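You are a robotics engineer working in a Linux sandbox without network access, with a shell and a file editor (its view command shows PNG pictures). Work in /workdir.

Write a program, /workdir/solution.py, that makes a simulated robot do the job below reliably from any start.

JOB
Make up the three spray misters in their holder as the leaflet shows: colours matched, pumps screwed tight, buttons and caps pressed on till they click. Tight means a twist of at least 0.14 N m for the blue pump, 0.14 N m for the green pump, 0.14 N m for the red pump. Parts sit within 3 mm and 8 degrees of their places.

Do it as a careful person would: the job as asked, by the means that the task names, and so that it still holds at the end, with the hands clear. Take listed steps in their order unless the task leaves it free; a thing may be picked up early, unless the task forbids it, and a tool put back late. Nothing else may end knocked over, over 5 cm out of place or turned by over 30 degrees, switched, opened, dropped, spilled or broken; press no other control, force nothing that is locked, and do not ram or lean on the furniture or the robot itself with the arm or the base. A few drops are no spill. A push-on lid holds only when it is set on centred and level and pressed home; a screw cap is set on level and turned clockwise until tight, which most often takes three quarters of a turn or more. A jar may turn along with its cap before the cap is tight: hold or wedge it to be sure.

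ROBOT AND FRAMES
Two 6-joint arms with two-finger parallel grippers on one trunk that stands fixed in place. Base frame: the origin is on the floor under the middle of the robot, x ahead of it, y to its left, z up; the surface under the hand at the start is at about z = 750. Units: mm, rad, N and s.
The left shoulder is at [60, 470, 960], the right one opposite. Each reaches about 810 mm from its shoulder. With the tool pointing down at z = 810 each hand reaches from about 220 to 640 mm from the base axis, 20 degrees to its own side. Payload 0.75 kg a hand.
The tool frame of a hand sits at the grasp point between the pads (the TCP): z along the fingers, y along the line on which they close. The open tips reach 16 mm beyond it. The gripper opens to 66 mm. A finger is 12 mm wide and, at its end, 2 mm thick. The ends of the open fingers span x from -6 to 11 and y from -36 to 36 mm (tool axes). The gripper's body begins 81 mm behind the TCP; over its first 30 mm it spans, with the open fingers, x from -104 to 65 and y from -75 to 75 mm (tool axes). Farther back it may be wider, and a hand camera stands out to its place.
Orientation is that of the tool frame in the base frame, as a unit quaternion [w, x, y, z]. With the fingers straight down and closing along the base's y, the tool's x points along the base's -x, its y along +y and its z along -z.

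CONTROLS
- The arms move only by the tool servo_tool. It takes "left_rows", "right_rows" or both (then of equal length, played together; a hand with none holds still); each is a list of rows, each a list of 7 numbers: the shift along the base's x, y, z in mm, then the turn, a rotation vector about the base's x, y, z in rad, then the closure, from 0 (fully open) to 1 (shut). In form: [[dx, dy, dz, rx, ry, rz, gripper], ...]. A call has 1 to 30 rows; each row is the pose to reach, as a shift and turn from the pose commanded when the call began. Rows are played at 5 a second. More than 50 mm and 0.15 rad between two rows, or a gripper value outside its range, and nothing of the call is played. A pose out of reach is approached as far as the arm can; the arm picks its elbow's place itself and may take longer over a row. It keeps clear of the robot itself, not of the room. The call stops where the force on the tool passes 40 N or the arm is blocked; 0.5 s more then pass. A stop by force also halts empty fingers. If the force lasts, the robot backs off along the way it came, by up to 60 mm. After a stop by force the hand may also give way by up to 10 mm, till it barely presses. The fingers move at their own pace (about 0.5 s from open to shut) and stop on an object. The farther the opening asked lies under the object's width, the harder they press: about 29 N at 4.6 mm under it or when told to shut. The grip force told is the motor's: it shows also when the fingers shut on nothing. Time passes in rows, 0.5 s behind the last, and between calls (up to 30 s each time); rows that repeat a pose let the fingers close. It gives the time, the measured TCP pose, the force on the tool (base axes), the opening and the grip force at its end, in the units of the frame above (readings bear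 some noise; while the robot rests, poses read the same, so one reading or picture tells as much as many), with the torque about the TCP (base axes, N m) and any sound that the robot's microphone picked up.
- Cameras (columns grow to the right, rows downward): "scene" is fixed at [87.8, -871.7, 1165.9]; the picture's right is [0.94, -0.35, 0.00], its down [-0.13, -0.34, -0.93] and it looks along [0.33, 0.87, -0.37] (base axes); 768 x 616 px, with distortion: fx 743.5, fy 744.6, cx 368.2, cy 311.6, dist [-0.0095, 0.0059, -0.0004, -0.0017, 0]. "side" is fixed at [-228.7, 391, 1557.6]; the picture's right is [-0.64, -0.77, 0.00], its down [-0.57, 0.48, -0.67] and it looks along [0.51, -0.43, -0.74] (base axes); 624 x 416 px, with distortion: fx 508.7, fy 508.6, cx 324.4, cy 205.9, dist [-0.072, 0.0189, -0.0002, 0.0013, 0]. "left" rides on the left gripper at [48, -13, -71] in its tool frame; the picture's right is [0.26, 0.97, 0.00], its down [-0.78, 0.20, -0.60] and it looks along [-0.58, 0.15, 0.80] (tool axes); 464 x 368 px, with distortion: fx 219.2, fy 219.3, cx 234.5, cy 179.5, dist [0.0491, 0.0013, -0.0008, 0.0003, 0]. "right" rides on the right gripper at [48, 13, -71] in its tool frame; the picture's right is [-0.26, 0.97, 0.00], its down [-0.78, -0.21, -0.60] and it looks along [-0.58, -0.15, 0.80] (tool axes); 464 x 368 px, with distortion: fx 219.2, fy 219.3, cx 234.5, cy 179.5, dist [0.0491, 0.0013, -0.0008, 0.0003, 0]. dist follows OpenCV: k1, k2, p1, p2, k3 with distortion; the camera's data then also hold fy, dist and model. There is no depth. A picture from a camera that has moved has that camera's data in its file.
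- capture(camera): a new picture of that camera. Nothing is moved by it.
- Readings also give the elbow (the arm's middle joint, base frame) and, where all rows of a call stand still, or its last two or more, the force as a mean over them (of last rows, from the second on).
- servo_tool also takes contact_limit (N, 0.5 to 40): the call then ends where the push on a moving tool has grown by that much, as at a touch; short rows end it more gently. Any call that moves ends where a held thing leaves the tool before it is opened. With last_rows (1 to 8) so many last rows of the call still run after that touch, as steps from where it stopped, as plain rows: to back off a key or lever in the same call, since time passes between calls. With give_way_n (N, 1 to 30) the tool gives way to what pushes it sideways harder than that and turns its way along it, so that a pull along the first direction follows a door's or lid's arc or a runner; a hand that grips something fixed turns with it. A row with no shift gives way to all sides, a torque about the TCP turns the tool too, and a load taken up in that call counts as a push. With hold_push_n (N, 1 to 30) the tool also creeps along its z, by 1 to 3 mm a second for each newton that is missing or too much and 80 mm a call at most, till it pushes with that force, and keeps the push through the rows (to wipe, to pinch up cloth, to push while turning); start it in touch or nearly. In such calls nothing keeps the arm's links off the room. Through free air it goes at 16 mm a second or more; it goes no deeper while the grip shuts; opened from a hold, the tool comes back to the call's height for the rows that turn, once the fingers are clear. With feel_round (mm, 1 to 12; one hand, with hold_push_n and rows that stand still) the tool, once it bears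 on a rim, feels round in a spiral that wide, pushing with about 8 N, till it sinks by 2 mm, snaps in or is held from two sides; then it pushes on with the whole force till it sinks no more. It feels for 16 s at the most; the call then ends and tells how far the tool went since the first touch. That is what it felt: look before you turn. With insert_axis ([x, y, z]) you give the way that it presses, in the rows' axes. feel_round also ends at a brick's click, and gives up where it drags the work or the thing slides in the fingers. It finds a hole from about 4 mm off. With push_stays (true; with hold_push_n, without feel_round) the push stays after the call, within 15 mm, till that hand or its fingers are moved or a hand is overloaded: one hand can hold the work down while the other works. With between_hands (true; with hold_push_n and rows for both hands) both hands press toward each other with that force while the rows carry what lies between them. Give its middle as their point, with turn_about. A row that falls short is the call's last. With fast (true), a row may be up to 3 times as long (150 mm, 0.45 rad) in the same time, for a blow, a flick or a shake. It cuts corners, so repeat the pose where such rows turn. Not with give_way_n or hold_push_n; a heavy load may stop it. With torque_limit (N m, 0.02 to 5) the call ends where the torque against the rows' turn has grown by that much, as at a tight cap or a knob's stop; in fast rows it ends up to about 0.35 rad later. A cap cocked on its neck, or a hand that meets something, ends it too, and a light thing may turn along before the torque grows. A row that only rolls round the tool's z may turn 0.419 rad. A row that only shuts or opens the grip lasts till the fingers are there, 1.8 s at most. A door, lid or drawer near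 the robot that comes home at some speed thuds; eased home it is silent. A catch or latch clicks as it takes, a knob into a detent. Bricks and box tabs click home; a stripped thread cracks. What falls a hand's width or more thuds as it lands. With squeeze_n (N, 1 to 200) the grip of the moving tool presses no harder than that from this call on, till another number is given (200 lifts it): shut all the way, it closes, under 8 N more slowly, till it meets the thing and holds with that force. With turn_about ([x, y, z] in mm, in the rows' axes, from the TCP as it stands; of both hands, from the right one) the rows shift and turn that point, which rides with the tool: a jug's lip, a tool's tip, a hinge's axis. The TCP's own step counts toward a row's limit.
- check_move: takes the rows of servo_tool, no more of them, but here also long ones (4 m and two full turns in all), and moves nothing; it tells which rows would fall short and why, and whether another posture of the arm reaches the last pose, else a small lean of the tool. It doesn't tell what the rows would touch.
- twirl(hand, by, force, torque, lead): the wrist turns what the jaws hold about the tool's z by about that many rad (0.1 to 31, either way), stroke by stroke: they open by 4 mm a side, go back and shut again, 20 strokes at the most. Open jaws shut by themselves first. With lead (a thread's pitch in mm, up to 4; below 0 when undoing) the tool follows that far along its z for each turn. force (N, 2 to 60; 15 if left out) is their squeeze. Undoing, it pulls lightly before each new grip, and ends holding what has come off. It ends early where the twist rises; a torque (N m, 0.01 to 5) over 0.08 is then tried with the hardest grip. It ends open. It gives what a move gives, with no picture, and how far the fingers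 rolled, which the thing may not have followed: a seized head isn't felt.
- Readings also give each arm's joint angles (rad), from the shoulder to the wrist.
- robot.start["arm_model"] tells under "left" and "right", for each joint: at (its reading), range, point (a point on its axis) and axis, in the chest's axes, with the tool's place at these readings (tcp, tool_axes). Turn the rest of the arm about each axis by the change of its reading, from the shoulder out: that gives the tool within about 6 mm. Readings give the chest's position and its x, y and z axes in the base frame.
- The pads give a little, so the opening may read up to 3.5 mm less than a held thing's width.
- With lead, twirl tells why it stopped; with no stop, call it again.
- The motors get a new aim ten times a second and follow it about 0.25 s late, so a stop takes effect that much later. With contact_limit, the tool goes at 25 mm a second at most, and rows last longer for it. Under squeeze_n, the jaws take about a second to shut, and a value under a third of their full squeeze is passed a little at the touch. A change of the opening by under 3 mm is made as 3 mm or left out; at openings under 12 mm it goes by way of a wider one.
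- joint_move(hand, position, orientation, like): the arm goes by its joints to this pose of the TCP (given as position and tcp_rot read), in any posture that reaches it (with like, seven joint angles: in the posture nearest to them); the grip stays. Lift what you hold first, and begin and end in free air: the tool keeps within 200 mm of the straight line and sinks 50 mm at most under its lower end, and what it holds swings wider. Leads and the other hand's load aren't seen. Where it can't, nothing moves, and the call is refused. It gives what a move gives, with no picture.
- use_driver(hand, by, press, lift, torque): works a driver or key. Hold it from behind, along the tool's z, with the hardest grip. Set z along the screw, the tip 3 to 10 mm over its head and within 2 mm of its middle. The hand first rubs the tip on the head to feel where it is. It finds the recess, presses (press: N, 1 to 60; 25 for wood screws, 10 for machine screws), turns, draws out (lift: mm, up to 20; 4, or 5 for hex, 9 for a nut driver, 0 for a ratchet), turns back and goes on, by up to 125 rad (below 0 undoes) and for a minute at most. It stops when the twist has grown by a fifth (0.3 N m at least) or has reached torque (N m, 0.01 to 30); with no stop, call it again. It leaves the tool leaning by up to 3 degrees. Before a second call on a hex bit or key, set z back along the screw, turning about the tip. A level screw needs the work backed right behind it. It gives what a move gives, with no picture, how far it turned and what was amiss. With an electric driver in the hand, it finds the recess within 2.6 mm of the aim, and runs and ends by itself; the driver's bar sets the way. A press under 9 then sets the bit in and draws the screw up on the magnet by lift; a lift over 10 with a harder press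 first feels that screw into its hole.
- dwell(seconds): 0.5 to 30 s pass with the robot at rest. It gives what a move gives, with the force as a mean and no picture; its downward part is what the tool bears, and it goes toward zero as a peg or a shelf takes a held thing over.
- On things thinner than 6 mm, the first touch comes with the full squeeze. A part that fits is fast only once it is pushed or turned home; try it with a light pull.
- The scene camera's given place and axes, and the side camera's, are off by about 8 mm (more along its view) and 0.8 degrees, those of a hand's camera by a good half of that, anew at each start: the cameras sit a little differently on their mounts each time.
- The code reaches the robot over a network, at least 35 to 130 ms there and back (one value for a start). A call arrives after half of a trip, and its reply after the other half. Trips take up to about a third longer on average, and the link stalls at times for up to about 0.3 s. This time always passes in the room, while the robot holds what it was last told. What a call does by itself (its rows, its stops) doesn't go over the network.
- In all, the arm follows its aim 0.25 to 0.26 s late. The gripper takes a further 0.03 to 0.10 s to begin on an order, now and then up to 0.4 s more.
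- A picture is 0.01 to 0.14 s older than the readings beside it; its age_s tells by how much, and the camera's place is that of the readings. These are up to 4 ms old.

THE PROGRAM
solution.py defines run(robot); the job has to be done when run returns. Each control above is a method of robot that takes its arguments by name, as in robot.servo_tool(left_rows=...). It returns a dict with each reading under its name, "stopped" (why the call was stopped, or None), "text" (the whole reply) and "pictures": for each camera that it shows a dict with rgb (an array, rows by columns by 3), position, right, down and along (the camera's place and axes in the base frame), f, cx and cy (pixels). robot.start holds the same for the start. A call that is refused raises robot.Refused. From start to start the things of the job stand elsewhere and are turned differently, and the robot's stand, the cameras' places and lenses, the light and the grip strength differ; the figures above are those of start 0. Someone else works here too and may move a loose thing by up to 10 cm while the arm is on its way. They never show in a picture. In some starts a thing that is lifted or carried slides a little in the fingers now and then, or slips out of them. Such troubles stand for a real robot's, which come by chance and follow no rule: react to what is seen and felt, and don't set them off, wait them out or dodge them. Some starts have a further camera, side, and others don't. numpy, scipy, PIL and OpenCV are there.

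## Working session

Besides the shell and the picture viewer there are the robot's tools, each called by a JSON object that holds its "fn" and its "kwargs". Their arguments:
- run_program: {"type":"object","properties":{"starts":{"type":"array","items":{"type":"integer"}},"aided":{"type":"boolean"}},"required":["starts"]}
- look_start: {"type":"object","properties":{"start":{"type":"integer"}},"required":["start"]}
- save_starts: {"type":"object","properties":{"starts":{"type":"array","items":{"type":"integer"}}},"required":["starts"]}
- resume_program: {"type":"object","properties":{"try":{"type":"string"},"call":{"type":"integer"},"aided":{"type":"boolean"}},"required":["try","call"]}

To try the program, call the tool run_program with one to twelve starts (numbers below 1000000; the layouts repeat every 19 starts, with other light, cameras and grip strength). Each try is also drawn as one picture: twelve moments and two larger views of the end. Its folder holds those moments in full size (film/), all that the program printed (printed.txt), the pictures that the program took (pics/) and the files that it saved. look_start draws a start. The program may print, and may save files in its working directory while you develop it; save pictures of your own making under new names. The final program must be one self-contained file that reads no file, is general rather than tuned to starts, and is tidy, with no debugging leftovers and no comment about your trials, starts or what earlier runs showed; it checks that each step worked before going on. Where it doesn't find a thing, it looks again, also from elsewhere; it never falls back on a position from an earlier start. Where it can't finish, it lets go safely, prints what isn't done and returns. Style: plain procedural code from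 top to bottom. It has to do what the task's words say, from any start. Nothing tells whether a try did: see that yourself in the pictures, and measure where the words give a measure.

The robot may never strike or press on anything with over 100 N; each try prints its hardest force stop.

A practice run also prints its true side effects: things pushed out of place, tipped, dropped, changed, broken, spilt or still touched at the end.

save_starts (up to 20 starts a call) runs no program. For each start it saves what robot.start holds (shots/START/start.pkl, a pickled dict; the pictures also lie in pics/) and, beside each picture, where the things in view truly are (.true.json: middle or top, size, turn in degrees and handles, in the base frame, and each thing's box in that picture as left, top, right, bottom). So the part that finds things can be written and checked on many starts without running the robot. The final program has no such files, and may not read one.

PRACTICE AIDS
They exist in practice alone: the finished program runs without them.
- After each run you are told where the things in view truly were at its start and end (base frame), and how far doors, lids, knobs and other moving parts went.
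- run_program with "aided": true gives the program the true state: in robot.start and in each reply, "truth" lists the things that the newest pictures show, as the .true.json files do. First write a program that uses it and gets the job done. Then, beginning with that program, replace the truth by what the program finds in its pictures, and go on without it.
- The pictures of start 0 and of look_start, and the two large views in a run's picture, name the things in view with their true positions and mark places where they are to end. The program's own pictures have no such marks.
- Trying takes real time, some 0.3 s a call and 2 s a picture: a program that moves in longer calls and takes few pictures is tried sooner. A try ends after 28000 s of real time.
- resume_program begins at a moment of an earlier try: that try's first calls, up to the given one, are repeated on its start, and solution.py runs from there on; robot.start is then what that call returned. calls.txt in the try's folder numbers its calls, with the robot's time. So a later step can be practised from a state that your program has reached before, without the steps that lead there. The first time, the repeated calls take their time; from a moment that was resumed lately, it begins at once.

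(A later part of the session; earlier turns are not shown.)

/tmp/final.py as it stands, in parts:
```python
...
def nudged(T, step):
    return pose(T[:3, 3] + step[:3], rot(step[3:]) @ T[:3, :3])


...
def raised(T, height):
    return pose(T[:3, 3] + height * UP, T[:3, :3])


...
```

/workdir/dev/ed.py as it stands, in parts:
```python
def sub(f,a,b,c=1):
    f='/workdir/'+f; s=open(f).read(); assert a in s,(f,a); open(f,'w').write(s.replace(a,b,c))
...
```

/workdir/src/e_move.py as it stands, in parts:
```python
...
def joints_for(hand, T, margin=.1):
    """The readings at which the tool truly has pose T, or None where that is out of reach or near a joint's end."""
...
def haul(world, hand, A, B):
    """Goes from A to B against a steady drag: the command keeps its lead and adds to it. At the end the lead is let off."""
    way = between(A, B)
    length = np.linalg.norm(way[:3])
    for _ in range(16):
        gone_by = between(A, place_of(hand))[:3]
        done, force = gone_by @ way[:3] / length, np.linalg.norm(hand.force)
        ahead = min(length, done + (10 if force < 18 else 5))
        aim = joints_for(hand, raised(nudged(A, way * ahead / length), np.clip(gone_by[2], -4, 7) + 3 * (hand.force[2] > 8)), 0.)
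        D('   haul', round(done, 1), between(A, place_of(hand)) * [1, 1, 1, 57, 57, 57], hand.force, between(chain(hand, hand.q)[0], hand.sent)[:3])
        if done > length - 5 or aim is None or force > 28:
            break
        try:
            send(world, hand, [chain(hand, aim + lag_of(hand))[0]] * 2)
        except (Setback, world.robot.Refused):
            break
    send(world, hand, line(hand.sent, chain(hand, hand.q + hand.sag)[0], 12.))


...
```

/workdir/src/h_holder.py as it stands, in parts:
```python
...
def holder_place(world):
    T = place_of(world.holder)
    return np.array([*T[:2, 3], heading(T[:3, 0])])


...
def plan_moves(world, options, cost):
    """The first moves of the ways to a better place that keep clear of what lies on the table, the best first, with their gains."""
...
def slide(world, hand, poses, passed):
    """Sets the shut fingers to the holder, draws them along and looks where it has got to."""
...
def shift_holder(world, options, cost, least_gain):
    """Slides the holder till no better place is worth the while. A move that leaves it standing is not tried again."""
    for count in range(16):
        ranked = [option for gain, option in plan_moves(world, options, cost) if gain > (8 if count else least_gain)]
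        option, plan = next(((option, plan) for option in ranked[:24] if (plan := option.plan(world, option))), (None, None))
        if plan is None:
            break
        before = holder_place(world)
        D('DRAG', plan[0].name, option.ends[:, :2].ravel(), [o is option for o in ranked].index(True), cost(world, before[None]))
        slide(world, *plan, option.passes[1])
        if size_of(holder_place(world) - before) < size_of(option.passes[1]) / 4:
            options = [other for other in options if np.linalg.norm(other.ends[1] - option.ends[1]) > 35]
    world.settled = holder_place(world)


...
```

```bash
cd /workdir; grep -v "   step\|   haul\|bias" runs/040_start108/log.txt | cut -c1-200 | head -40; grep "DRAG\|HOLDER\|HOOKED\|ROOM\|SETBACK\|STOPPED" runs/040_start108/log.txt | cut -c1-200
```

```text
[1269] CHECKPOINT cap0
[1269] plan cap 0 right [25.7  0. ]
[1271] look r [ 379.1 -315.2  830.2] cap:0.76 
[1275] look r [ 383.1 -313.3  803.2] cap:0.80 
[1281] look r [ 382.9 -314.4  785.9] cap:0.75 
[1285] gap 22.6
[1286] look r [ 382.5 -313.9  782. ] cap:1.00 gap 22.6 held p=[ 2.5 -0.3  9. ] ax=[-0.5 -0.1]
[1288] look r [ 379.9 -315.1  806.5] cap:0.97 gap 22.6 held p=[ 2.5 -0.3  8.9] ax=[-0.5 -0.1]
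[1290] look r [ 286.9 -104.2  960.3] cap:0.81 but:1.00 pumR:0.75 botR:0.96 hol:0.88 gap 22.6 held p=[ 2.5 -0.3  8.8] ax=[-0.5 -0.1]
[1293] look r [ 288.2 -106.2  951.8] cap:0.74 but:1.00 pumR:0.75 botR:0.96 rinR:0.93 hol:0.89 gap 22.6 held p=[ 2.5 -0.2  8.8] ax=[-0.5 -0.1]
[1297] look r [ 286.3 -104.7  946.2] cap:0.71 pumR:0.73 botR:0.96 rinR:0.86 hol:0.82 gap 22.6 held p=[ 2.5 -0.2  8.8] ax=[-0.5 -0.1]
[1300] look r [ 286.  -105.1  942.8] cap:0.78 pumR:0.73 botR:0.93 rinR:0.86 hol:0.83 gap 22.6 held p=[ 2.6 -0.2  8.7] ax=[-0.6 -0.1]
[1306] look r [ 286.2 -105.3  928.2] cap:0.79 pumR:0.69 botR:1.00 rinR:0.79 hol:0.85 gap 22.6 held p=[ 2.6 -0.2  8.7] ax=[-0.6 -0.1]
[1312] LOWERED cap 1.3 [ 0.9 -0.2  3. ] [0. 0.] 2.7 0.5
[1316] SOUND ['heard: snap']
[1316] PRESSED -1.6 [ 0.   1.8 13.8]
[1321] look r [ 283.6 -107.6  944.6] cap:0.69 pumR:0.56 botR:0.96 rinR:0.80 hol:0.82 
[1321] SEATED cap 0.5 -0.8 ([287.0, -107.0, 902.0], -50.0, 0, [887.0, 917.0])
[1321] CHECKPOINT return
[1321] ROOM 14
[1321] DRAG right [173.   -0.  116.9 -19.5] 0 [347.2]
[1323] look r [ 252.  -172.7  860.4] rinR:0.64 botR:1.00 cap:0.67 hol:0.70 
[1328] look r [ 249.5 -169.8  813. ] hol:0.82 
[1336] HOOKED [ 331.7  -19.5 -119.7] by [-45.5  -4.9  -5.1] ([332.0, -18.0, 767.0], -119.0, 0, [750.0, 784.0])
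[1349] look l [329.2  52.4 960.3] cap:0.82 hol:0.97 pumG:0.82 botG:0.88 
[1349] HOLDER [ 349.5   21.6 -123.3] 0.9482071713147411 ([349.0, 24.0, 767.0], -123.0, 0, [750.0, 784.0])
[1349] ROOM 15
[1349] DRAG right [173.   -0.  116.9  19.5] 0 [284.3]
[1352] look r [ 261.7 -125.6  856.2] rinR:0.59 botR:0.96 pumR:1.00 cap:0.60 hol:0.89 
[1357] look r [ 257.7 -125.1  809.2] hol:0.39 
[1365] HOOKED [ 349.7   22.5 -123.3] by [-45.5   4.9   5.1] ([349.0, 24.0, 767.0], -123.0, 0, [750.0, 784.0])
[1375] look l [352.6  86.3 958.8] cap:0.36 hol:0.13 pumG:0.24 botG:0.00 
[1375] HOLDER [ 348.2   24.4 -123.3] 0.9551020408163265 ([350.0, 26.0, 767.0], -123.0, 2, [748.0, 787.0])
[1375] ROOM 14
[1375] DRAG right [173.   -0.  116.9 -19.5] 0 [283.7]
[1379] look r [ 251.6 -128.   853.3] rinR:0.61 botR:0.82 hol:0.81 
[1383] look r [ 251.5 -121.1  816.7] hol:0.81 botR:0.75 
[1391] HOOKED [ 348.9   25.4 -122.9] by [-45.5  -4.9  -5.1] ([350.0, 26.0, 767.0], -123.0, 2, [748.0, 787.0])
[1401] look l [346.1  95.8 958.3] cap:0.31 hol:0.14 pumG:0.58 
[1401] HOLDER [ 350.2   25.1 -123. ] 0.9414225941422594 ([350.0, 26.0, 767.0], -123.0, 2, [748.0, 787.0])
[1321] ROOM 14
[1321] DRAG right [173.   -0.  116.9 -19.5] 0 [347.2]
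[1336] HOOKED [ 331.7  -19.5 -119.7] by [-45.5  -4.9  -5.1] ([332.0, -18.0, 767.0], -119.0, 0, [750.0, 784.0])
[1349] HOLDER [ 349.5   21.6 -123.3] 0.9482071713147411 ([349.0, 24.0, 767.0], -123.0, 0, [750.0, 784.0])
[1349] ROOM 15
[1349] DRAG right [173.   -0.  116.9  19.5] 0 [284.3]
[1365] HOOKED [ 349.7   22.5 -123.3] by [-45.5   4.9   5.1] ([349.0, 24.0, 767.0], -123.0, 0, [750.0, 784.0])
[1375] HOLDER [ 348.2   24.4 -123.3] 0.9551020408163265 ([350.0, 26.0, 767.0], -123.0, 2, [748.0, 787.0])
[1375] ROOM 14
[1375] DRAG right [173.   -0.  116.9 -19.5] 0 [283.7]
[1391] HOOKED [ 348.9   25.4 -122.9] by [-45.5  -4.9  -5.1] ([350.0, 26.0, 767.0], -123.0, 2, [748.0, 787.0])
[1401] HOLDER [ 350.2   25.1 -123. ] 0.9414225941422594 ([350.0, 26.0, 767.0], -123.0, 2, [748.0, 787.0])
[1401] ROOM 22
[1401] DRAG right [50.  68.  30.5 11.9] 0 [278.3]
[1414] HOOKED [ 352.4   22.9 -124.3] by [-23.5 -42.3  -4.1] ([350.0, 26.0, 767.0], -123.0, 2, [748.0, 787.0])
[1429] HOLDER [ 325.1   47.3 -132.3] 0.9752066115702479 ([322.0, 47.0, 767.0], -131.0, 0, [750.0, 784.0])
[1429] ROOM 13
[1429] DRAG left [ 50.  -68.   30.5 -11.9] 0 [341.8]
[1443] HOOKED [ 325.5   47.6 -132. ] by [-23.5  42.3   4.1] ([322.0, 47.0, 767.0], -131.0, 0, [750.0, 784.0])
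[1458] HOLDER [ 365.9   33.6 -122.6] 0.9325396825396826 ([364.0, 33.0, 767.0], -122.0, 0, [750.0, 784.0])
[1458] ROOM 21
[1458] DRAG right [50.  68.  42.2 39.6] 0 [241.3]
[1471] HOOKED [ 365.9   33.6 -122.6] by [ -9.3 -17.1  -1.5] ([364.0, 33.0, 767.0], -122.0, 0, [750.0, 784.0])
[1485] HOLDER [ 354.6   41.8 -126.2] 0.9322709163346613 ([351.0, 42.0, 767.0], -125.0, 0, [750.0, 784.0])
[1485] ROOM 21
[1485] DRAG right [50.  68.  30.5 11.9] 0 [267.5]
[1499] HOOKED [ 354.3   41.9 -126.1] by [-23.5 -42.3  -4.1] ([351.0, 42.0, 767.0], -125.0, 0, [750.0, 784.0])
[1515] HOLDER [ 329.9   65.1 -133.8] 0.9423868312757202 ([326.0, 64.0, 767.0], -133.0, 0, [750.0, 784.0])
[1515] ROOM 13
[1515] DRAG left [ 50. -68.  50.  -8.] 0 [329.1]
[1530] HOOKED [ 329.5   65.5 -133.7] by [-8.1 42.   8.6] ([326.0, 64.0, 767.0], -133.0, 0, [750.0, 784.0])
[1543] HOLDER [ 358.6   43.9 -120.8] 0.9285714285714286 ([355.0, 43.0, 767.0], -120.0, 0, [750.0, 784.0])
[1543] ROOM 19
[1543] DRAG right [50.  68.  42.2 39.6] 0 [237.7]
[1558] HOOKED [ 358.    43.9 -121. ] by [ -9.3 -17.1  -1.5] ([355.0, 43.0, 767.0], -120.0, 0, [750.0, 784.0])
[1571] HOLDER [ 332.1   55.7 -131.2] 0.9462809917355371 ([327.0, 54.0, 767.0], -131.0, 0, [750.0, 784.0])
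[1571] ROOM 12
[1571] DRAG left [ 50.  -68.   42.2 -39.6] 0 [319.3]
[1585] HOOKED [ 332.4   56.  -131.2] by [-9.3 17.1  1.5] ([327.0, 54.0, 767.0], -131.0, 0, [750.0, 784.0])
[1595] HOLDER [ 343.9   48.6 -126.9] 0.9243027888446215 ([339.0, 47.0, 767.0], -127.0, 0, [750.0, 784.0])
[1595] ROOM 13
[1595] DRAG left [ 50. -68.  50. -38.] 0 [284.8]
[1608] HOOKED [ 344.1   48.9 -126.9] by [-3.2 17.1  3.3] ([339.0, 47.0, 767.0], -127.0, 0, [750.0, 784.0])
[1617] HOLDER [ 350.6   44.3 -122.4] 0.9043824701195219 ([349.0, 41.0, 767.0], -122.0, 2, [748.0, 787.0])
[1617] ROOM 20
[1617] DRAG right [50.  68.  42.2 39.6] 0 [258.3]
[1632] HOOKED [ 351.7   43.9 -122.3] by [ -9.3 -17.1  -1.5] ([349.0, 41.0, 767.0], -122.0, 2, [748.0, 787.0])
[1646] HOLDER [ 325.    60.4 -135. ] 0.9549180327868853 ([319.0, 59.0, 767.0], -135.0, 0, [750.0, 784.0])
[1646] ROOM 12
[1646] DRAG left [ 50.  -68.   30.5 -11.9] 0 [345.4]
[1660] HOOKED [ 325.    60.5 -134.9] by [-23.5  42.3   4.1] ([319.0, 59.0, 767.0], -135.0, 0, [750.0, 784.0])
[1676] HOLDER [ 367.6   41.5 -125.8] 0.9367588932806324 ([362.0, 40.0, 767.0], -126.0, 0, [750.0, 784.0])
[1676] ROOM 20
[1676] DRAG right [50.  68.  42.2 39.6] 0 [243.]
[1690] HOOKED [ 367.1   41.5 -125.9] by [ -9.3 -17.1  -1.5] ([362.0, 40.0, 767.0], -126.0, 0, [750.0, 784.0])
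[1704] HOLDER [ 344.1   57.7 -134.9] 0.9585062240663901 ([337.0, 56.0, 767.0], -135.0, 0, [750.0, 784.0])
[1704] ROOM 13
[1704] DRAG left [ 50.  -68.   42.2 -39.6] 0 [309.4]
[1719] HOOKED [ 344.1   58.  -134.8] by [-9.3 17.1  1.5] ([337.0, 56.0, 767.0], -135.0, 0, [750.0, 784.0])
[1728] HOLDER [ 355.    51.5 -130.4] 0.9508196721311475 ([348.0, 50.0, 767.0], -130.0, 0, [750.0, 784.0])
[1728] ROOM 20
[1728] DRAG right [50.  68.  30.5 11.9] 0 [275.2]
[1744] HOOKED [ 354.6   51.5 -130.3] by [-23.5 -42.3  -4.1] ([348.0, 50.0, 767.0], -130.0, 0, [750.0, 784.0])
[1760] HOLDER [ 331.6   75.8 -137.3] 0.9469387755102041 ([325.0, 74.0, 767.0], -137.0, 0, [750.0, 784.0])
```

View /workdir/runs/040_start108/film.png

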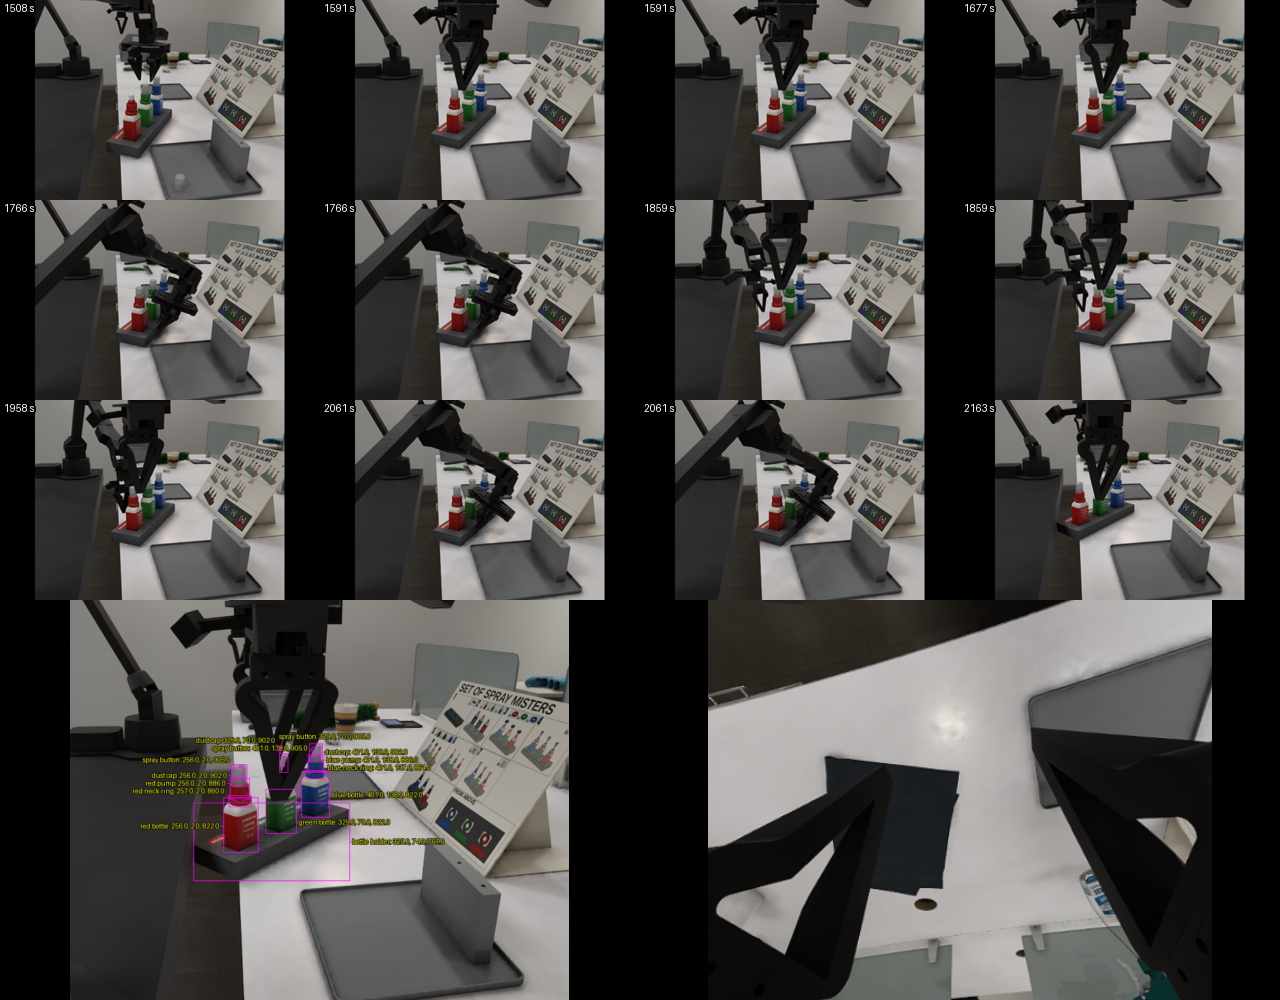

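```bash
cd /workdir; grep "haul\|HOOKED\|HOLDER" runs/040_start108/log.txt | cut -c1-150 | head -60; grep "DRAG\|HOLDER" runs/038_start108/log.txt | cut -c1-150; grep -H "HOLDER" runs/03[0-8]_start*/log.txt | grep -v ", 0, \[750.0, 784.0\]" | cut -c6-170; cat dev/simall.sh; ls dev
```

```text
[1336] HOOKED [ 331.7  -19.5 -119.7] by [-45.5  -4.9  -5.1] ([332.0, -18.0, 767.0], -119.0, 0, [750.0, 784.0])
[1336]    haul -0.1 [-0.2 -0.1  0.4  0.7 -0.  -0.2] [0.7 1.7 2.6] [-1.4 -1.8 -6.8]
[1337]    haul 5.4 [-0.9  5.6 -3.1 -0.4  0.3 -0.3] [-2.7 -4.   1.8] [ 1.   2.5 -3.5]
[1338]    haul 9.5 [ 0.7  9.5 -4.5 -0.9  0.5  0.7] [ -6.2 -13.6   7.4] [ 3.1  7.8 -2. ]
[1339]    haul 18.3 [ 3.2 18.  -4.5 -0.2  0.3 -0. ] [ -7.1 -13.6   8.8] [ 3.5  8.8 -1.5]
[1340]    haul 26.8 [ 5.4 26.3 -3.1  0.1  0.1 -0.5] [ -6.2 -13.8   6. ] [ 2.8 10.8  0.7]
[1341]    haul 36.7 [ 7.1 36.1 -2.7  0.  -0.   0.1] [ -6.9 -14.2   4.8] [ 2.1 11.   0.4]
[1342]    haul 47.8 [ 8.8 47.  -2.8  0.1  0.1  0.2] [ -6.1 -13.4   5.4] [ 1.5 10.   0.5]
[1343]    haul 58.1 [10.1 57.3 -3.2 -0.   0.1  0.1] [ -6.6 -12.3   4.1] [1.7 9.7 0.9]
[1349] HOLDER [ 349.5   21.6 -123.3] 0.9482071713147411 ([349.0, 24.0, 767.0], -123.0, 0, [750.0, 784.0])
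[1365] HOOKED [ 349.7   22.5 -123.3] by [-45.5   4.9   5.1] ([349.0, 24.0, 767.0], -123.0, 0, [750.0, 784.0])
[1365]    haul 0.6 [ 0.4  0.5  0.1  0.1  0.1 -0.2] [-0.2  0.6  2.2] [ 0.4 -1.8 -5.2]
[1366]    haul 7.0 [ 6.2  3.3 -2.3 -0.3  0.  -0.1] [-3.6 -2.1  0.5] [ 2.5  1.4 -3. ]
[1367]    haul 9.8 [ 7.9  5.8 -3.1 -0.7  1.   1.1] [ -9.9 -15.2  11.7] [ 8.   5.9 -1.9]
[1368]    haul 11.3 [ 8.8  7.1 -3.1 -0.5  0.6  1.1] [-10.3 -17.2  14.6] [11.   7.6  1.3]
[1369]    haul 11.5 [ 9.   7.2 -3.1 -0.5  0.4  0.6] [-11.2 -21.   17.1] [15.  10.1  4.5]
[1375] HOLDER [ 348.2   24.4 -123.3] 0.9551020408163265 ([350.0, 26.0, 767.0], -123.0, 2, [748.0, 787.0])
[1391] HOOKED [ 348.9   25.4 -122.9] by [-45.5  -4.9  -5.1] ([350.0, 26.0, 767.0], -123.0, 2, [748.0, 787.0])
[1391]    haul -0.7 [-0.4 -0.6 -0.2  0.1 -0.5 -0.3] [ 0.4 -0.2  2.7] [ 0.1 -2.2 -5.6]
[1392]    haul 4.4 [ 2.4  3.9 -3.4 -0.7 -0.2 -0.2] [-2.  -3.6  1.2] [ 0.6  2.5 -2.5]
[1393]    haul 10.2 [ 4.3  9.4 -3.5 -0.4  0.1 -0.7] [ -4.2 -12.2   8.2] [-0.3  6.9 -2.5]
[1394]    haul 10.6 [ 5.   9.6 -3.6 -1.7  0.8 -1.3] [-12.  -26.5  18.3] [-0.9 16.8  1. ]
[1401] HOLDER [ 350.2   25.1 -123. ] 0.9414225941422594 ([350.0, 26.0, 767.0], -123.0, 2, [748.0, 787.0])
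[1414] HOOKED [ 352.4   22.9 -124.3] by [-23.5 -42.3  -4.1] ([350.0, 26.0, 767.0], -123.0, 2, [748.0, 787.0])
[1414]    haul 0.4 [ 0.2  0.7  0.5 -0.6  0.6  0.1] [-6.6 -4.8  1.5] [3.3 0.4 0.1]
[1415]    haul 9.0 [-3.3  8.8 -0.4  0.2 -0.   0.1] [2.5 3.5 0.5] [0.4 0.  1.1]
[1416]    haul 15.1 [-8.7 12.4 -3.9 -0.2 -0.  -0.4] [4.2 3.9 0.1] [-2.3  3.   4.6]
[1417]    haul 15.4 [-8.3 13.  -3.7 -0.3 -0.  -0.9] [ 0.3 -4.   0.6] [-9.1 10.2  4.4]
[1418]    haul 16.6 [-8.1 14.7 -2.7 -0.4 -0.3 -0.9] [-2.  -9.4  1. ] [-16.5  15.8   3.4]
[1419]    haul 17.6 [-7.7 16.1 -2.1 -0.2 -0.3 -0.6] [ -1.2 -11.8   1.5] [-25.1  20.7   2.7]
[1420]    haul 18.4 [-7.5 17.3 -2.1 -0.  -0.4 -0.8] [ 9.4 -3.5  1.4] [-34.5  25.    2.6]
[1421]    haul 22.4 [-10.3  20.2  -2.1   0.1  -0.2  -0.9] [ 5.5 -7.2 -1.1] [-41.6  26.9   2.6]
[1422]    haul 54.3 [-40.   38.   -3.1   0.3   0.5   2.1] [ 7.8 -1.   3.3] [-21.2  14.    3.7]
[1423]    haul 57.7 [-35.4  45.6  -1.3  -0.3   0.5  -0. ] [ -1.5 -11.8   2.1] [-21.7  16.1   2.1]
[1429] HOLDER [ 325.1   47.3 -132.3] 0.9752066115702479 ([322.0, 47.0, 767.0], -131.0, 0, [750.0, 784.0])
[1443] HOOKED [ 325.5   47.6 -132. ] by [-23.5  42.3   4.1] ([322.0, 47.0, 767.0], -131.0, 0, [750.0, 784.0])
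[1443]    haul -1.3 [-0.9  1.2 -0.1  0.5 -0.2  0.3] [-0.6  3.1  2. ] [-0.  -2.7 -5.8]
[1444]    haul 7.9 [ 6.9 -4.  -1.6  0.3 -0.2 -0.2] [-2.   3.4  1.9] [ 1.  -2.2 -4.4]
[1445]    haul 8.9 [ 7.5 -5.2 -2.2  0.3  0.5 -0.6] [-8.4 12.6  8.3] [10.1 -3.9 -3.8]
[1446]    haul 16.1 [ 13.2 -10.3  -0.3   0.2   0.3  -0.4] [-9.   8.3  3.3] [14.5 -0.8 -2.7]
[1447]    haul 22.9 [ 19.  -13.7   0.3  -0.1   0.2  -1. ] [-9.1  5.   3.2] [19.6  3.2 -3.4]
[1448]    haul 30.6 [ 26.9 -15.1   0.9  -0.3  -0.1  -0.5] [-9.9  3.4  4. ] [23.  6. -4.]
[1449]    haul 40.6 [ 37.  -16.8   1.3  -0.4  -0.2  -0. ] [-10.7   5.7   4.9] [23.4  7.6 -4.4]
[1450]    haul 45.9 [ 41.6 -19.4   1.4   0.    0.3  -0.3] [-15.2   9.9   8.5] [28.5  7.9 -4.6]
[1451]    haul 48.9 [ 44.4 -20.6   1.8   0.4   0.4  -0.3] [-14.9   9.2  10.1] [31.1  9.  -2.1]
[1452]    haul 53.2 [ 48.7 -21.5   3.    0.3   0.1  -0.2] [-11.7   5.3   8. ] [32.1 10.  -0.2]
[1453]    haul 62.0 [ 58.3 -21.5   4.5  -0.1  -0.3   0.2] [-12.6   4.9   3. ] [28.7  8.9 -1.7]
[1458] HOLDER [ 365.9   33.6 -122.6] 0.9325396825396826 ([364.0, 33.0, 767.0], -122.0, 0, [750.0, 784.0])
[1471] HOOKED [ 365.9   33.6 -122.6] by [ -9.3 -17.1  -1.5] ([364.0, 33.0, 767.0], -122.0, 0, [750.0, 784.0])
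[1471]    haul -0.1 [-2.1 -2.  -1.   0.1  0.4 -0.2] [-6.7 -6.2  2.4] [2.  2.6 0.7]
[1472]    haul 11.9 [-6.6 10.1 -1.2  0.1 -0.2  0.4] [-7.7 -7.   1.3] [ 1.9 -0.3  0.9]
[1473]    haul 13.0 [-7.6 10.6 -4.7 -0.3 -0.1 -0.6] [ 6.3  3.4 -0.4] [-5.4  5.5  4.3]
[1474]    haul 13.1 [-7.5 10.8 -7.2 -0.3 -0.2 -1.1] [ 9.7  4.4 -0.2] [-13.4  11.6   7.4]
[1475]    haul 13.4 [-7.8 10.9 -7.  -0.4 -0.2 -1.2] [ 8.  -0.1 -3.6] [-21.4  17.7  10.3]
[1476]    haul 15.1 [-10.2  11.2  -5.4  -0.4   0.3  -0.6] [ 6.1 -4.5 -3.1] [-27.4  23.5  11.8]
[1477]    haul 15.6 [-10.4  11.6  -5.   -0.5   0.2  -0.5] [ 8.8 -4.1 -1.1] [-34.4  30.1  13. ]
[1478]    haul 22.5 [-13.7  18.   -4.1   0.1  -0.4  -0.2] [14.   0.5  0.3] [-38.6  30.5  13. ]
[1479]    haul 28.7 [-18.3  22.1  -3.    0.3  -0.3  -0.2] [ 7.2 -6.5 -0.2] [-40.4  29.8  11.9]
[1485] HOLDER [ 354.6   41.8 -126.2] 0.9322709163346613 ([351.0, 42.0, 767.0], -125.0, 0, [750.0, 784.0])
[1499] HOOKED [ 354.3   41.9 -126.1] by [-23.5 -42.3  -4.1] ([351.0, 42.0, 767.0], -125.0, 0, [750.0, 784.0])
[22] DRAG left [  0.    5.   32.3 -51. ] 0 [814.2]
[51] HOLDER [ 428.2   91.4 -108.3] 1.0 ([426.0, 91.0, 767.0], -108.0, 0, [750.0, 784.0])
[51] DRAG right [100.    5.  116.3 -56. ] 0 [701.2]
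[80] HOLDER [ 399.9   91.  -118. ] 1.0 ([398.0, 92.0, 767.0], -118.0, 0, [750.0, 784.0])
[80] DRAG left [  0.    5.   48.1 -43.1] 0 [503.4]
[110] HOLDER [ 353.9   80.2 -120.9] 0.984984984984985 ([353.0, 81.0, 767.0], -120.0, 0, [750.0, 784.0])
[110] DRAG right [100.    5.  160.9  40.2] 0 [380.7]
[138] HOLDER [ 342.    31.6 -117.4] 0.9841772151898734 ([341.0, 32.0, 767.0], -117.0, 0, [750.0, 784.0])
[138] DRAG right [ 0.   5.  65.9 22.7] 0 [343.2]
[166] HOLDER [ 331.5  -20.1 -120. ] 0.981651376146789 ([332.0, -18.0, 767.0], -119.0, 0, [750.0, 784.0])
038_start103/log.txt:[1772] HOLDER [440.3  55.1 -23.9] 0.8785046728971962 ([437.0, 52.0, 767.0], -23.0, 2, [748.0, 786.0])
cd /workdir; set -- $(cat /tmp/dirs); (OMP_NUM_THREADS=1 python dev/simboth.py ${@:1:10} > /tmp/s1 2>&1 &  OMP_NUM_THREADS=1 python dev/simboth.py ${@:11} > /tmp/s2 2>&1; wait); cat /tmp/s1 /tmp/s2
beam.py
common.py
draw.py
ed.py
feas.py
full.py
haulstats.py
heldstats.py
m1.py
m2.py
m20.py
m21.py
m22.py
m23.py
m3.py
m4.py
maps.py
off.py
pics.py
replay.py
shades.py
simall.sh
simback.py
simboth.py
stats.py
t_bias.py
t_cal.py
t_cal2.py
t_drag.py
t_lay.py
t_map.py
t_off.py
t_squash.py
```

```bash
cd /workdir; for d in runs/038_start*; do echo $d $(awk '/CHECKPOINT return/{print "|"} /DRAG/{print $NF}' $d/log.txt | tr -d '[]' | tr '\n' ' '); done; grep "DRAG\|HOLDER" runs/038_start103/log.txt | cut -c1-150 | tail -12; cat dev/haulstats.py; cat dev/simboth.py; cat /tmp/dirs
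```

```text
runs/038_start100 297.6 |
runs/038_start101 331.3 35.1 | 69.1
runs/038_start102 438.8 742.3 576.5 310.2 | 118.6 46.4
runs/038_start103 932.6 839.9 762.3 757.5 778.4 781.8 484.4 455.2 481.8 476.1 244.3 | 629.7 585.9 539.3 450.1 330.7 248.3 172.2 168.8 98.3 92.4 72.8 69.6 60.3 53.1 53.2
runs/038_start104 212.7 |
runs/038_start107 697.6 591.6 285.3 87.1 | 262.4 208.6 135.4 41.8
runs/038_start108 814.2 701.2 503.4 380.7 343.2
runs/038_start109 403.7 190.7 | 69.7
runs/038_start110 724.8 599.8 | 178.2 113.8 18.8
runs/038_start111 365.2 364.8 609.1 321.5 299.7 | 136. 71.1 36.5 17.9
runs/038_start113 445. 73.3 |
runs/038_start98 1187.4 824.1 769.5 692.6 422.6 122.7 | 351.3 271.6 196.1 193.5 113.6 130.4 117.1 24.9
[1772] DRAG right [ 50.  -68.   57.8 -39.6] 0 [92.4]
[1796] HOLDER [444.9  65.9 -19.9] 0.8634146341463415 ([439.0, 60.0, 767.0], -20.0, 0, [750.0, 784.0])
[1796] DRAG left [-173.    32.  -116.9   12.5] 0 [72.8]
[1820] HOLDER [446.3  64.9 -20. ] 0.9227053140096618 ([439.0, 60.0, 767.0], -20.0, 0, [750.0, 784.0])
[1820] DRAG right [ -0.  -68.    7.8 -39.6] 0 [69.6]
[1845] HOLDER [452.7  74.9 -18.5] 0.8536585365853658 ([446.0, 71.0, 767.0], -18.0, 0, [750.0, 784.0])
[1845] DRAG left [-100.    68.   -92.2   39.6] 0 [60.3]
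[1869] HOLDER [449.6  64.2 -14.1] 0.8449197860962567 ([442.0, 59.0, 767.0], -14.0, 0, [750.0, 784.0])
[1869] DRAG left [-100.    68.   -92.2   39.6] 0 [53.1]
[1893] HOLDER [447.4  52.6  -9.5] 0.8369565217391305 ([440.0, 48.0, 767.0], -9.0, 0, [750.0, 784.0])
[1893] DRAG left [-173.    32.  -116.9   51.5] 0 [53.2]
[1921] HOLDER [483.9  47.4 -14.5] 0.8324607329842932 ([477.0, 42.0, 767.0], -15.0, 0, [750.0, 784.0])
import re,glob,sys,numpy as np
rows=[]
for f in sorted(glob.glob(f'runs/{sys.argv[1]}_*/log.txt')):
    cur=[]
    for l in open(f):
        if 'HOOKED' in l: cur=[];rows.append((f,l.split()[0],cur))
        elif ' haul ' in l:
            v=[float(x) for x in re.findall(r'-?\d+\.?\d*',l.split('haul')[1])]; cur.append(v)
for f,n,c in rows:
    c=np.array(c); F=np.linalg.norm(c[:,7:10],axis=1); L=np.linalg.norm(c[:,10:13],axis=1); d=np.diff(c[:,0])
    run=m=0
    for x in d:
        run=run+1 if x<1.5 else 0; m=max(m,run)
    print(f[5:16],n,len(c),'done',c[-1,0],'F',F.max().round(),'lead',L.max().round(),'stall',m,'z',c[:,3].min(),c[:,3].max())
import sys, glob, os, pickle, time, resource
sys.path.insert(0, '/workdir')
import numpy as np, solution as S
np.set_printoptions(precision=0)
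ranks=[]
S.D = lambda *a: ranks.append(a[3]) if a[0]=='DRAG' else None
seed = int(os.environ.get('SEED', 0))
for d in sys.argv[1:]:
    rng = np.random.default_rng(seed); ranks.clear()
    w = S.restore(S.Record(start=None, Refused=None), f'/workdir/runs/{d}/ck_survey.pkl')
    w.home = S.holder_place(w)
    out = []
    def slide(world, hand, poses, passed):
        world.holder.T = world.holder.T @ S.shift_of(passed*rng.uniform(.75,1.05) + rng.normal(size=3) * [3, 3, .025]); out.append(hand.name[0])
        if os.environ.get('V'): print('    ',hand.name,passed*[1,1,57.3],S.holder_place(world)*[1,1,57.3])
    S.slide = slide
    t = time.time(); c0 = S.cost_for_work(w, w.home[None])[0]
    S.fetch_holder(w); n = ''.join(out); out.clear(); mid = S.holder_place(w)
    spans = np.array([np.linalg.norm(S.pockets_at(mid[None])[0] - h.shoulder[:2], axis=-1) for h in w.hands])
    for t_ in list(w.things):
        if t_.kind in S.DRUMS: S.forget(w, t_)
    for c in S.COLOURS:
        for kind in S.STEPS:
            parent, local = S.seat_of(w, kind, c)
            w.fitted[kind, c] = S.new_thing(w, kind, c, local, np.zeros(6), parent)
    if not os.environ.get('NOBACK'): S.return_holder(w)
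    off = S.holder_place(w) - w.home
    print('L%d'%(int(d.split('start')[1]) % 19), d[9:], w.home * [1, 1, 57.3], round(c0), n, mid * [1, 1, 57.3], 'c', round(S.cost_for_work(w, mid[None])[0]), 'near', round(spans.min(0).max()), 'R', round(spans[1].max()), 'L',round(spans[0].min()), '|', ''.join(out), 'off', round(np.hypot(*off[:2])), round(S.wrapped(off[2]) * 57.3), 'rk',max(ranks+[0]),'t', round(time.time() - t), flush=True)
print('MB',resource.getrusage(0).ru_maxrss//1024)
030_start57 037_start77 030_start59 037_start79 030_start61 022_start43 030_start63 030_start64 037_start84 037_start85 037_start86 030_start68 037_start88 037_start89 037_start90 037_start91 037_start92 037_start93 037_start94
```

```bash
cd /workdir; python dev/haulstats.py 038 | awk '{print $9, $11}' | sort -n | awk '{printf "%s/%s ", $1,$2}'; echo; python dev/haulstats.py 038 | awk '$11>=2'; echo; python dev/haulstats.py 040; python - <<'E'
import pickle,numpy as np
np.set_printoptions(precision=2,suppress=True,linewidth=200)
for m in pickle.load(open('runs/040_start108/moves.pkl','rb')):
    if 1414<=m[0]<=1424: print(m[0],m[1],m[2],m[6],m[7]-m[6],m[8])
E
```

```text
7.0/0 9.0/0 10.0/0 11.0/0 11.0/0 11.0/0 11.0/0 11.0/1 12.0/0 12.0/0 13.0/0 13.0/1 14.0/0 14.0/0 14.0/0 14.0/1 15.0/0 16.0/0 16.0/0 16.0/0 17.0/0 18.0/0 19.0/0 19.0/0 20.0/0 20.0/1 21.0/1 22.0/0 22.0/0 22.0/1 23.0/0 24.0/0 24.0/0 24.0/0 24.0/0 25.0/0 26.0/2 27.0/1 27.0/1 27.0/1 28.0/0 31.0/1 31.0/1 34.0/0 34.0/0 35.0/2 36.0/0 37.0/0 37.0/0 38.0/0 38.0/0 38.0/0 38.0/1 38.0/2 39.0/0 40.0/0 40.0/1 40.0/1 41.0/1 42.0/1 43.0/0 43.0/1 44.0/0 44.0/0 45.0/1 45.0/3 46.0/1 46.0/1 47.0/2 48.0/1 50.0/1 51.0/3 52.0/2 52.0/3 53.0/3 55.0/4 56.0/4 57.0/3 59.0/4 66.0/2 
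038_start10 [65] 14 done 62.5 F 16.0 lead 66.0 stall 2 z -4.6 3.0
038_start10 [113] 12 done 77.2 F 15.0 lead 52.0 stall 3 z -7.1 5.1
038_start10 [142] 11 done 80.8 F 18.0 lead 55.0 stall 4 z -2.3 1.7
038_start10 [1907] 10 done 54.6 F 23.0 lead 26.0 stall 2 z -0.8 0.7
038_start10 [1446] 10 done 61.6 F 20.0 lead 38.0 stall 2 z -0.7 0.7
038_start10 [1502] 11 done 72.2 F 16.0 lead 53.0 stall 3 z -4.5 -0.9
038_start10 [94] 12 done 64.4 F 15.0 lead 47.0 stall 2 z -6.4 1.6
038_start11 [36] 12 done 68.1 F 15.0 lead 59.0 stall 4 z -3.5 0.7
038_start11 [66] 12 done 68.6 F 16.0 lead 56.0 stall 4 z -4.6 0.4
038_start11 [1301] 7 done 25.9 F 15.0 lead 35.0 stall 2 z -6.7 0.1
038_start11 [48] 11 done 74.2 F 13.0 lead 51.0 stall 3 z -6.4 3.2
038_start98 [89] 11 done 65.4 F 13.0 lead 52.0 stall 2 z -7.4 2.7
038_start98 [1698] 11 done 58.9 F 13.0 lead 45.0 stall 3 z -4.6 0.0
038_start98 [1727] 9 done 40.3 F 19.0 lead 57.0 stall 3 z -5.1 -1.1

040_start10 [1336] 8 done 58.1 F 18.0 lead 11.0 stall 0 z -4.5 0.4
040_start10 [1365] 5 done 11.5 F 29.0 lead 19.0 stall 1 z -3.1 0.1
040_start10 [1391] 4 done 10.6 F 34.0 lead 17.0 stall 1 z -3.6 -0.2
040_start10 [1414] 10 done 57.7 F 12.0 lead 50.0 stall 4 z -3.9 0.5
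040_start10 [1443] 11 done 62.0 F 20.0 lead 34.0 stall 1 z -2.2 4.5
040_start10 [1471] 9 done 28.7 F 14.0 lead 52.0 stall 3 z -7.2 -1.0
040_start10 [1499] 11 done 55.8 F 14.0 lead 53.0 stall 4 z -4.6 -1.6
040_start10 [1530] 9 done 58.2 F 22.0 lead 23.0 stall 0 z -5.5 1.3
040_start10 [1558] 8 done 47.4 F 10.0 lead 43.0 stall 3 z -4.2 -0.1
040_start10 [1585] 6 done 26.5 F 20.0 lead 23.0 stall 0 z -3.2 0.1
040_start10 [1608] 5 done 24.0 F 29.0 lead 17.0 stall 0 z -2.7 -1.1
040_start10 [1632] 9 done 53.6 F 11.0 lead 51.0 stall 3 z -5.4 0.5
040_start10 [1660] 12 done 63.8 F 25.0 lead 39.0 stall 2 z -4.2 0.9
040_start10 [1690] 9 done 46.0 F 10.0 lead 51.0 stall 4 z -3.8 0.2
040_start10 [1719] 5 done 26.6 F 17.0 lead 17.0 stall 0 z -3.8 -1.3
040_start10 [1744] 11 done 54.7 F 16.0 lead 48.0 stall 4 z -4.6 -1.0
1414 right step [ 0.78  0.89  1.17  0.43  1.18 -0.61] [-0.01  0.01 -0.01  0.01  0.01 -0.02] [-6.6 -4.8  1.5]
1415 right haul [ 0.79  0.89  1.17  0.44  1.15 -0.61] [-0.   -0.   -0.    0.    0.   -0.01] [2.5 3.5 0.5]
1416 right haul [ 0.8   0.89  1.18  0.44  1.14 -0.6 ] [ 0.   -0.01 -0.    0.01  0.01 -0.01] [4.2 3.9 0.1]
1417 right haul [ 0.8   0.89  1.18  0.44  1.13 -0.59] [ 0.02  0.   -0.01  0.01  0.01 -0.01] [ 0.3 -4.   0.6]
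1418 right haul [ 0.81  0.89  1.17  0.43  1.14 -0.58] [ 0.04  0.   -0.02  0.02  0.01 -0.02] [-2.  -9.4  1. ]
1419 right haul [ 0.81  0.89  1.16  0.44  1.14 -0.58] [ 0.05  0.   -0.01  0.03  0.01 -0.02] [ -1.2 -11.8   1.5]
1420 right haul [ 0.81  0.89  1.16  0.44  1.14 -0.58] [ 0.07  0.   -0.01  0.03  0.01 -0.01] [ 9.4 -3.5  1.4]
1421 right haul [ 0.82  0.9   1.16  0.44  1.13 -0.58] [ 0.08  0.   -0.    0.03  0.01 -0.02] [ 5.5 -7.2 -1.1]
1422 right haul [ 0.88  0.9   1.16  0.46  1.13 -0.57] [ 0.04  0.   -0.01  0.02  0.01 -0.01] [ 7.8 -1.   3.3]
1423 right haul [ 0.88  0.92  1.11  0.45  1.15 -0.52] [ 0.04  0.   -0.01  0.02  0.   -0.02] [ -1.5 -11.8   2.1]
1424 right haul [ 0.88  0.91  1.12  0.45  1.14 -0.52] [-0.01 -0.    0.    0.01  0.   -0.02] [0.9 1.1 0.8]
```

```bash
cd /workdir; python - <<'E'
import sys; sys.path.insert(0,'dev')
from ed import *
f='src/e_move.py'
sub(f,"""    \"\"\"Goes from A to B against a steady drag: the command keeps its lead and adds to it. At the end the lead is let off.\"\"\"
""","""    \"\"\"Goes from A to B against a steady drag: the command keeps its lead and adds to it. At the end the lead is let off.

    The hand bears a little upward, so that it does not tip an overhanging corner down against the table's edge.
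    \"\"\"
""")
sub(f,"""        aim = joints_for(hand, raised(nudged(A, way * ahead / length), np.clip(gone_by[2], -4, 7) + 3 * (hand.force[2] > 8)), 0.)
""","""        rise = min(gone_by[2] + np.clip(2.5 + hand.force[2] / 2, 0, 6), 6)
        aim = joints_for(hand, raised(nudged(A, way * ahead / length), rise), 0.)
""")
f='src/h_holder.py'
sub(f,"""    \"\"\"Slides the holder till no better place is worth the while. A move that leaves it standing is not tried again.\"\"\"
    for count in range(16):
        ranked = [option for gain, option in plan_moves(world, options, cost) if gain > (8 if count else least_gain)]
""","""    \"\"\"Slides the holder till no better place is worth the while or it gets no further. A move that leaves it standing is not tried again.\"\"\"
    costs = []
    while len(costs) < 16 and (len(costs) < 6 or min(costs[-4:]) < min(costs[:-4]) - 5):
        ranked = [option for gain, option in plan_moves(world, options, cost) if gain > (8 if costs else least_gain)]
""")
sub(f,"""        slide(world, *plan, option.passes[1])
""","""        slide(world, *plan, option.passes[1])
        costs.append(cost(world, holder_place(world)[None])[0])
""")
E
./build.sh full
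```

```text
(no output)
```

{"fn": "resume_program", "kwargs": {"try": "038_start108", "call": 1269, "aided": true}}

```text
start 108: the program ran to its end; ended at 1824 s after 251 calls; force stops 1, the hardest at 40 N; side effects: none; picture: runs/041_start108/film.png
truly, at the start (base frame, mm): bottle holder middle [474.0, 96.0, 767.0], turned -105.0 degrees; blue bottle middle [533.0, 335.0, 814.0], turned -82.0 degrees; blue neck ring middle [434.0, 412.0, 758.0], turned -90.0 degrees; dip tube middle [525.0, -174.0, 818.0], turned -88.0 degrees; green bottle middle [534.0, 487.0, 814.0], turned -96.0 degrees; green neck ring middle [433.0, 342.0, 758.0], turned -90.0 degrees; dip tube middle [527.0, -234.0, 818.0], turned -88.0 degrees; red bottle middle [534.0, 411.0, 814.0], turned -87.0 degrees; red neck ring middle [434.0, 482.0, 758.0], turned -90.0 degrees; dip tube middle [529.0, -294.0, 818.0], turned -88.0 degrees; blue pump middle [469.0, -166.0, 772.0], turned -88.0 degrees; spray button middle [421.0, -168.0, 761.0], turned -88.0 degrees; dust cap middle [378.0, -191.0, 769.0], turned -88.0 degrees; green pump middle [474.0, -306.0, 772.0], turned -88.0 degrees; spray button middle [423.0, -228.0, 761.0], turned -88.0 degrees; dust cap middle [380.0, -251.0, 769.0], turned -88.0 degrees
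truly, at the end (base frame, mm): bottle holder middle [473.0, 97.0, 767.0], turned -98.0 degrees; blue bottle middle [491.0, 195.0, 822.0], turned -98.0 degrees; blue neck ring middle [490.0, 194.0, 860.0], turned -113.0 degrees; green bottle middle [477.0, 96.0, 822.0], turned -98.0 degrees; green neck ring middle [477.0, 95.0, 860.0], turned -107.0 degrees; red bottle middle [464.0, -3.0, 822.0], turned -98.0 degrees; red neck ring middle [463.0, -2.0, 860.0], turned -143.0 degrees; blue pump middle [491.0, 195.0, 886.0], turned 13.0 degrees; spray button middle [464.0, -3.0, 905.0], turned -52.0 degrees; dust cap middle [491.0, 195.0, 902.0], turned -67.0 degrees; green pump middle [477.0, 96.0, 886.0], turned -21.0 degrees; spray button middle [491.0, 195.0, 905.0], turned -58.0 degrees; dust cap middle [477.0, 96.0, 902.0], turned -50.0 degrees; red pump middle [464.0, -3.0, 886.0], turned 8.0 degrees; spray button middle [477.0, 96.0, 905.0], turned -8.0 degrees; dust cap middle [464.0, -3.0, 902.0], turned -30.0 degrees
The three misters are made up.
calls 1520 real 658
```

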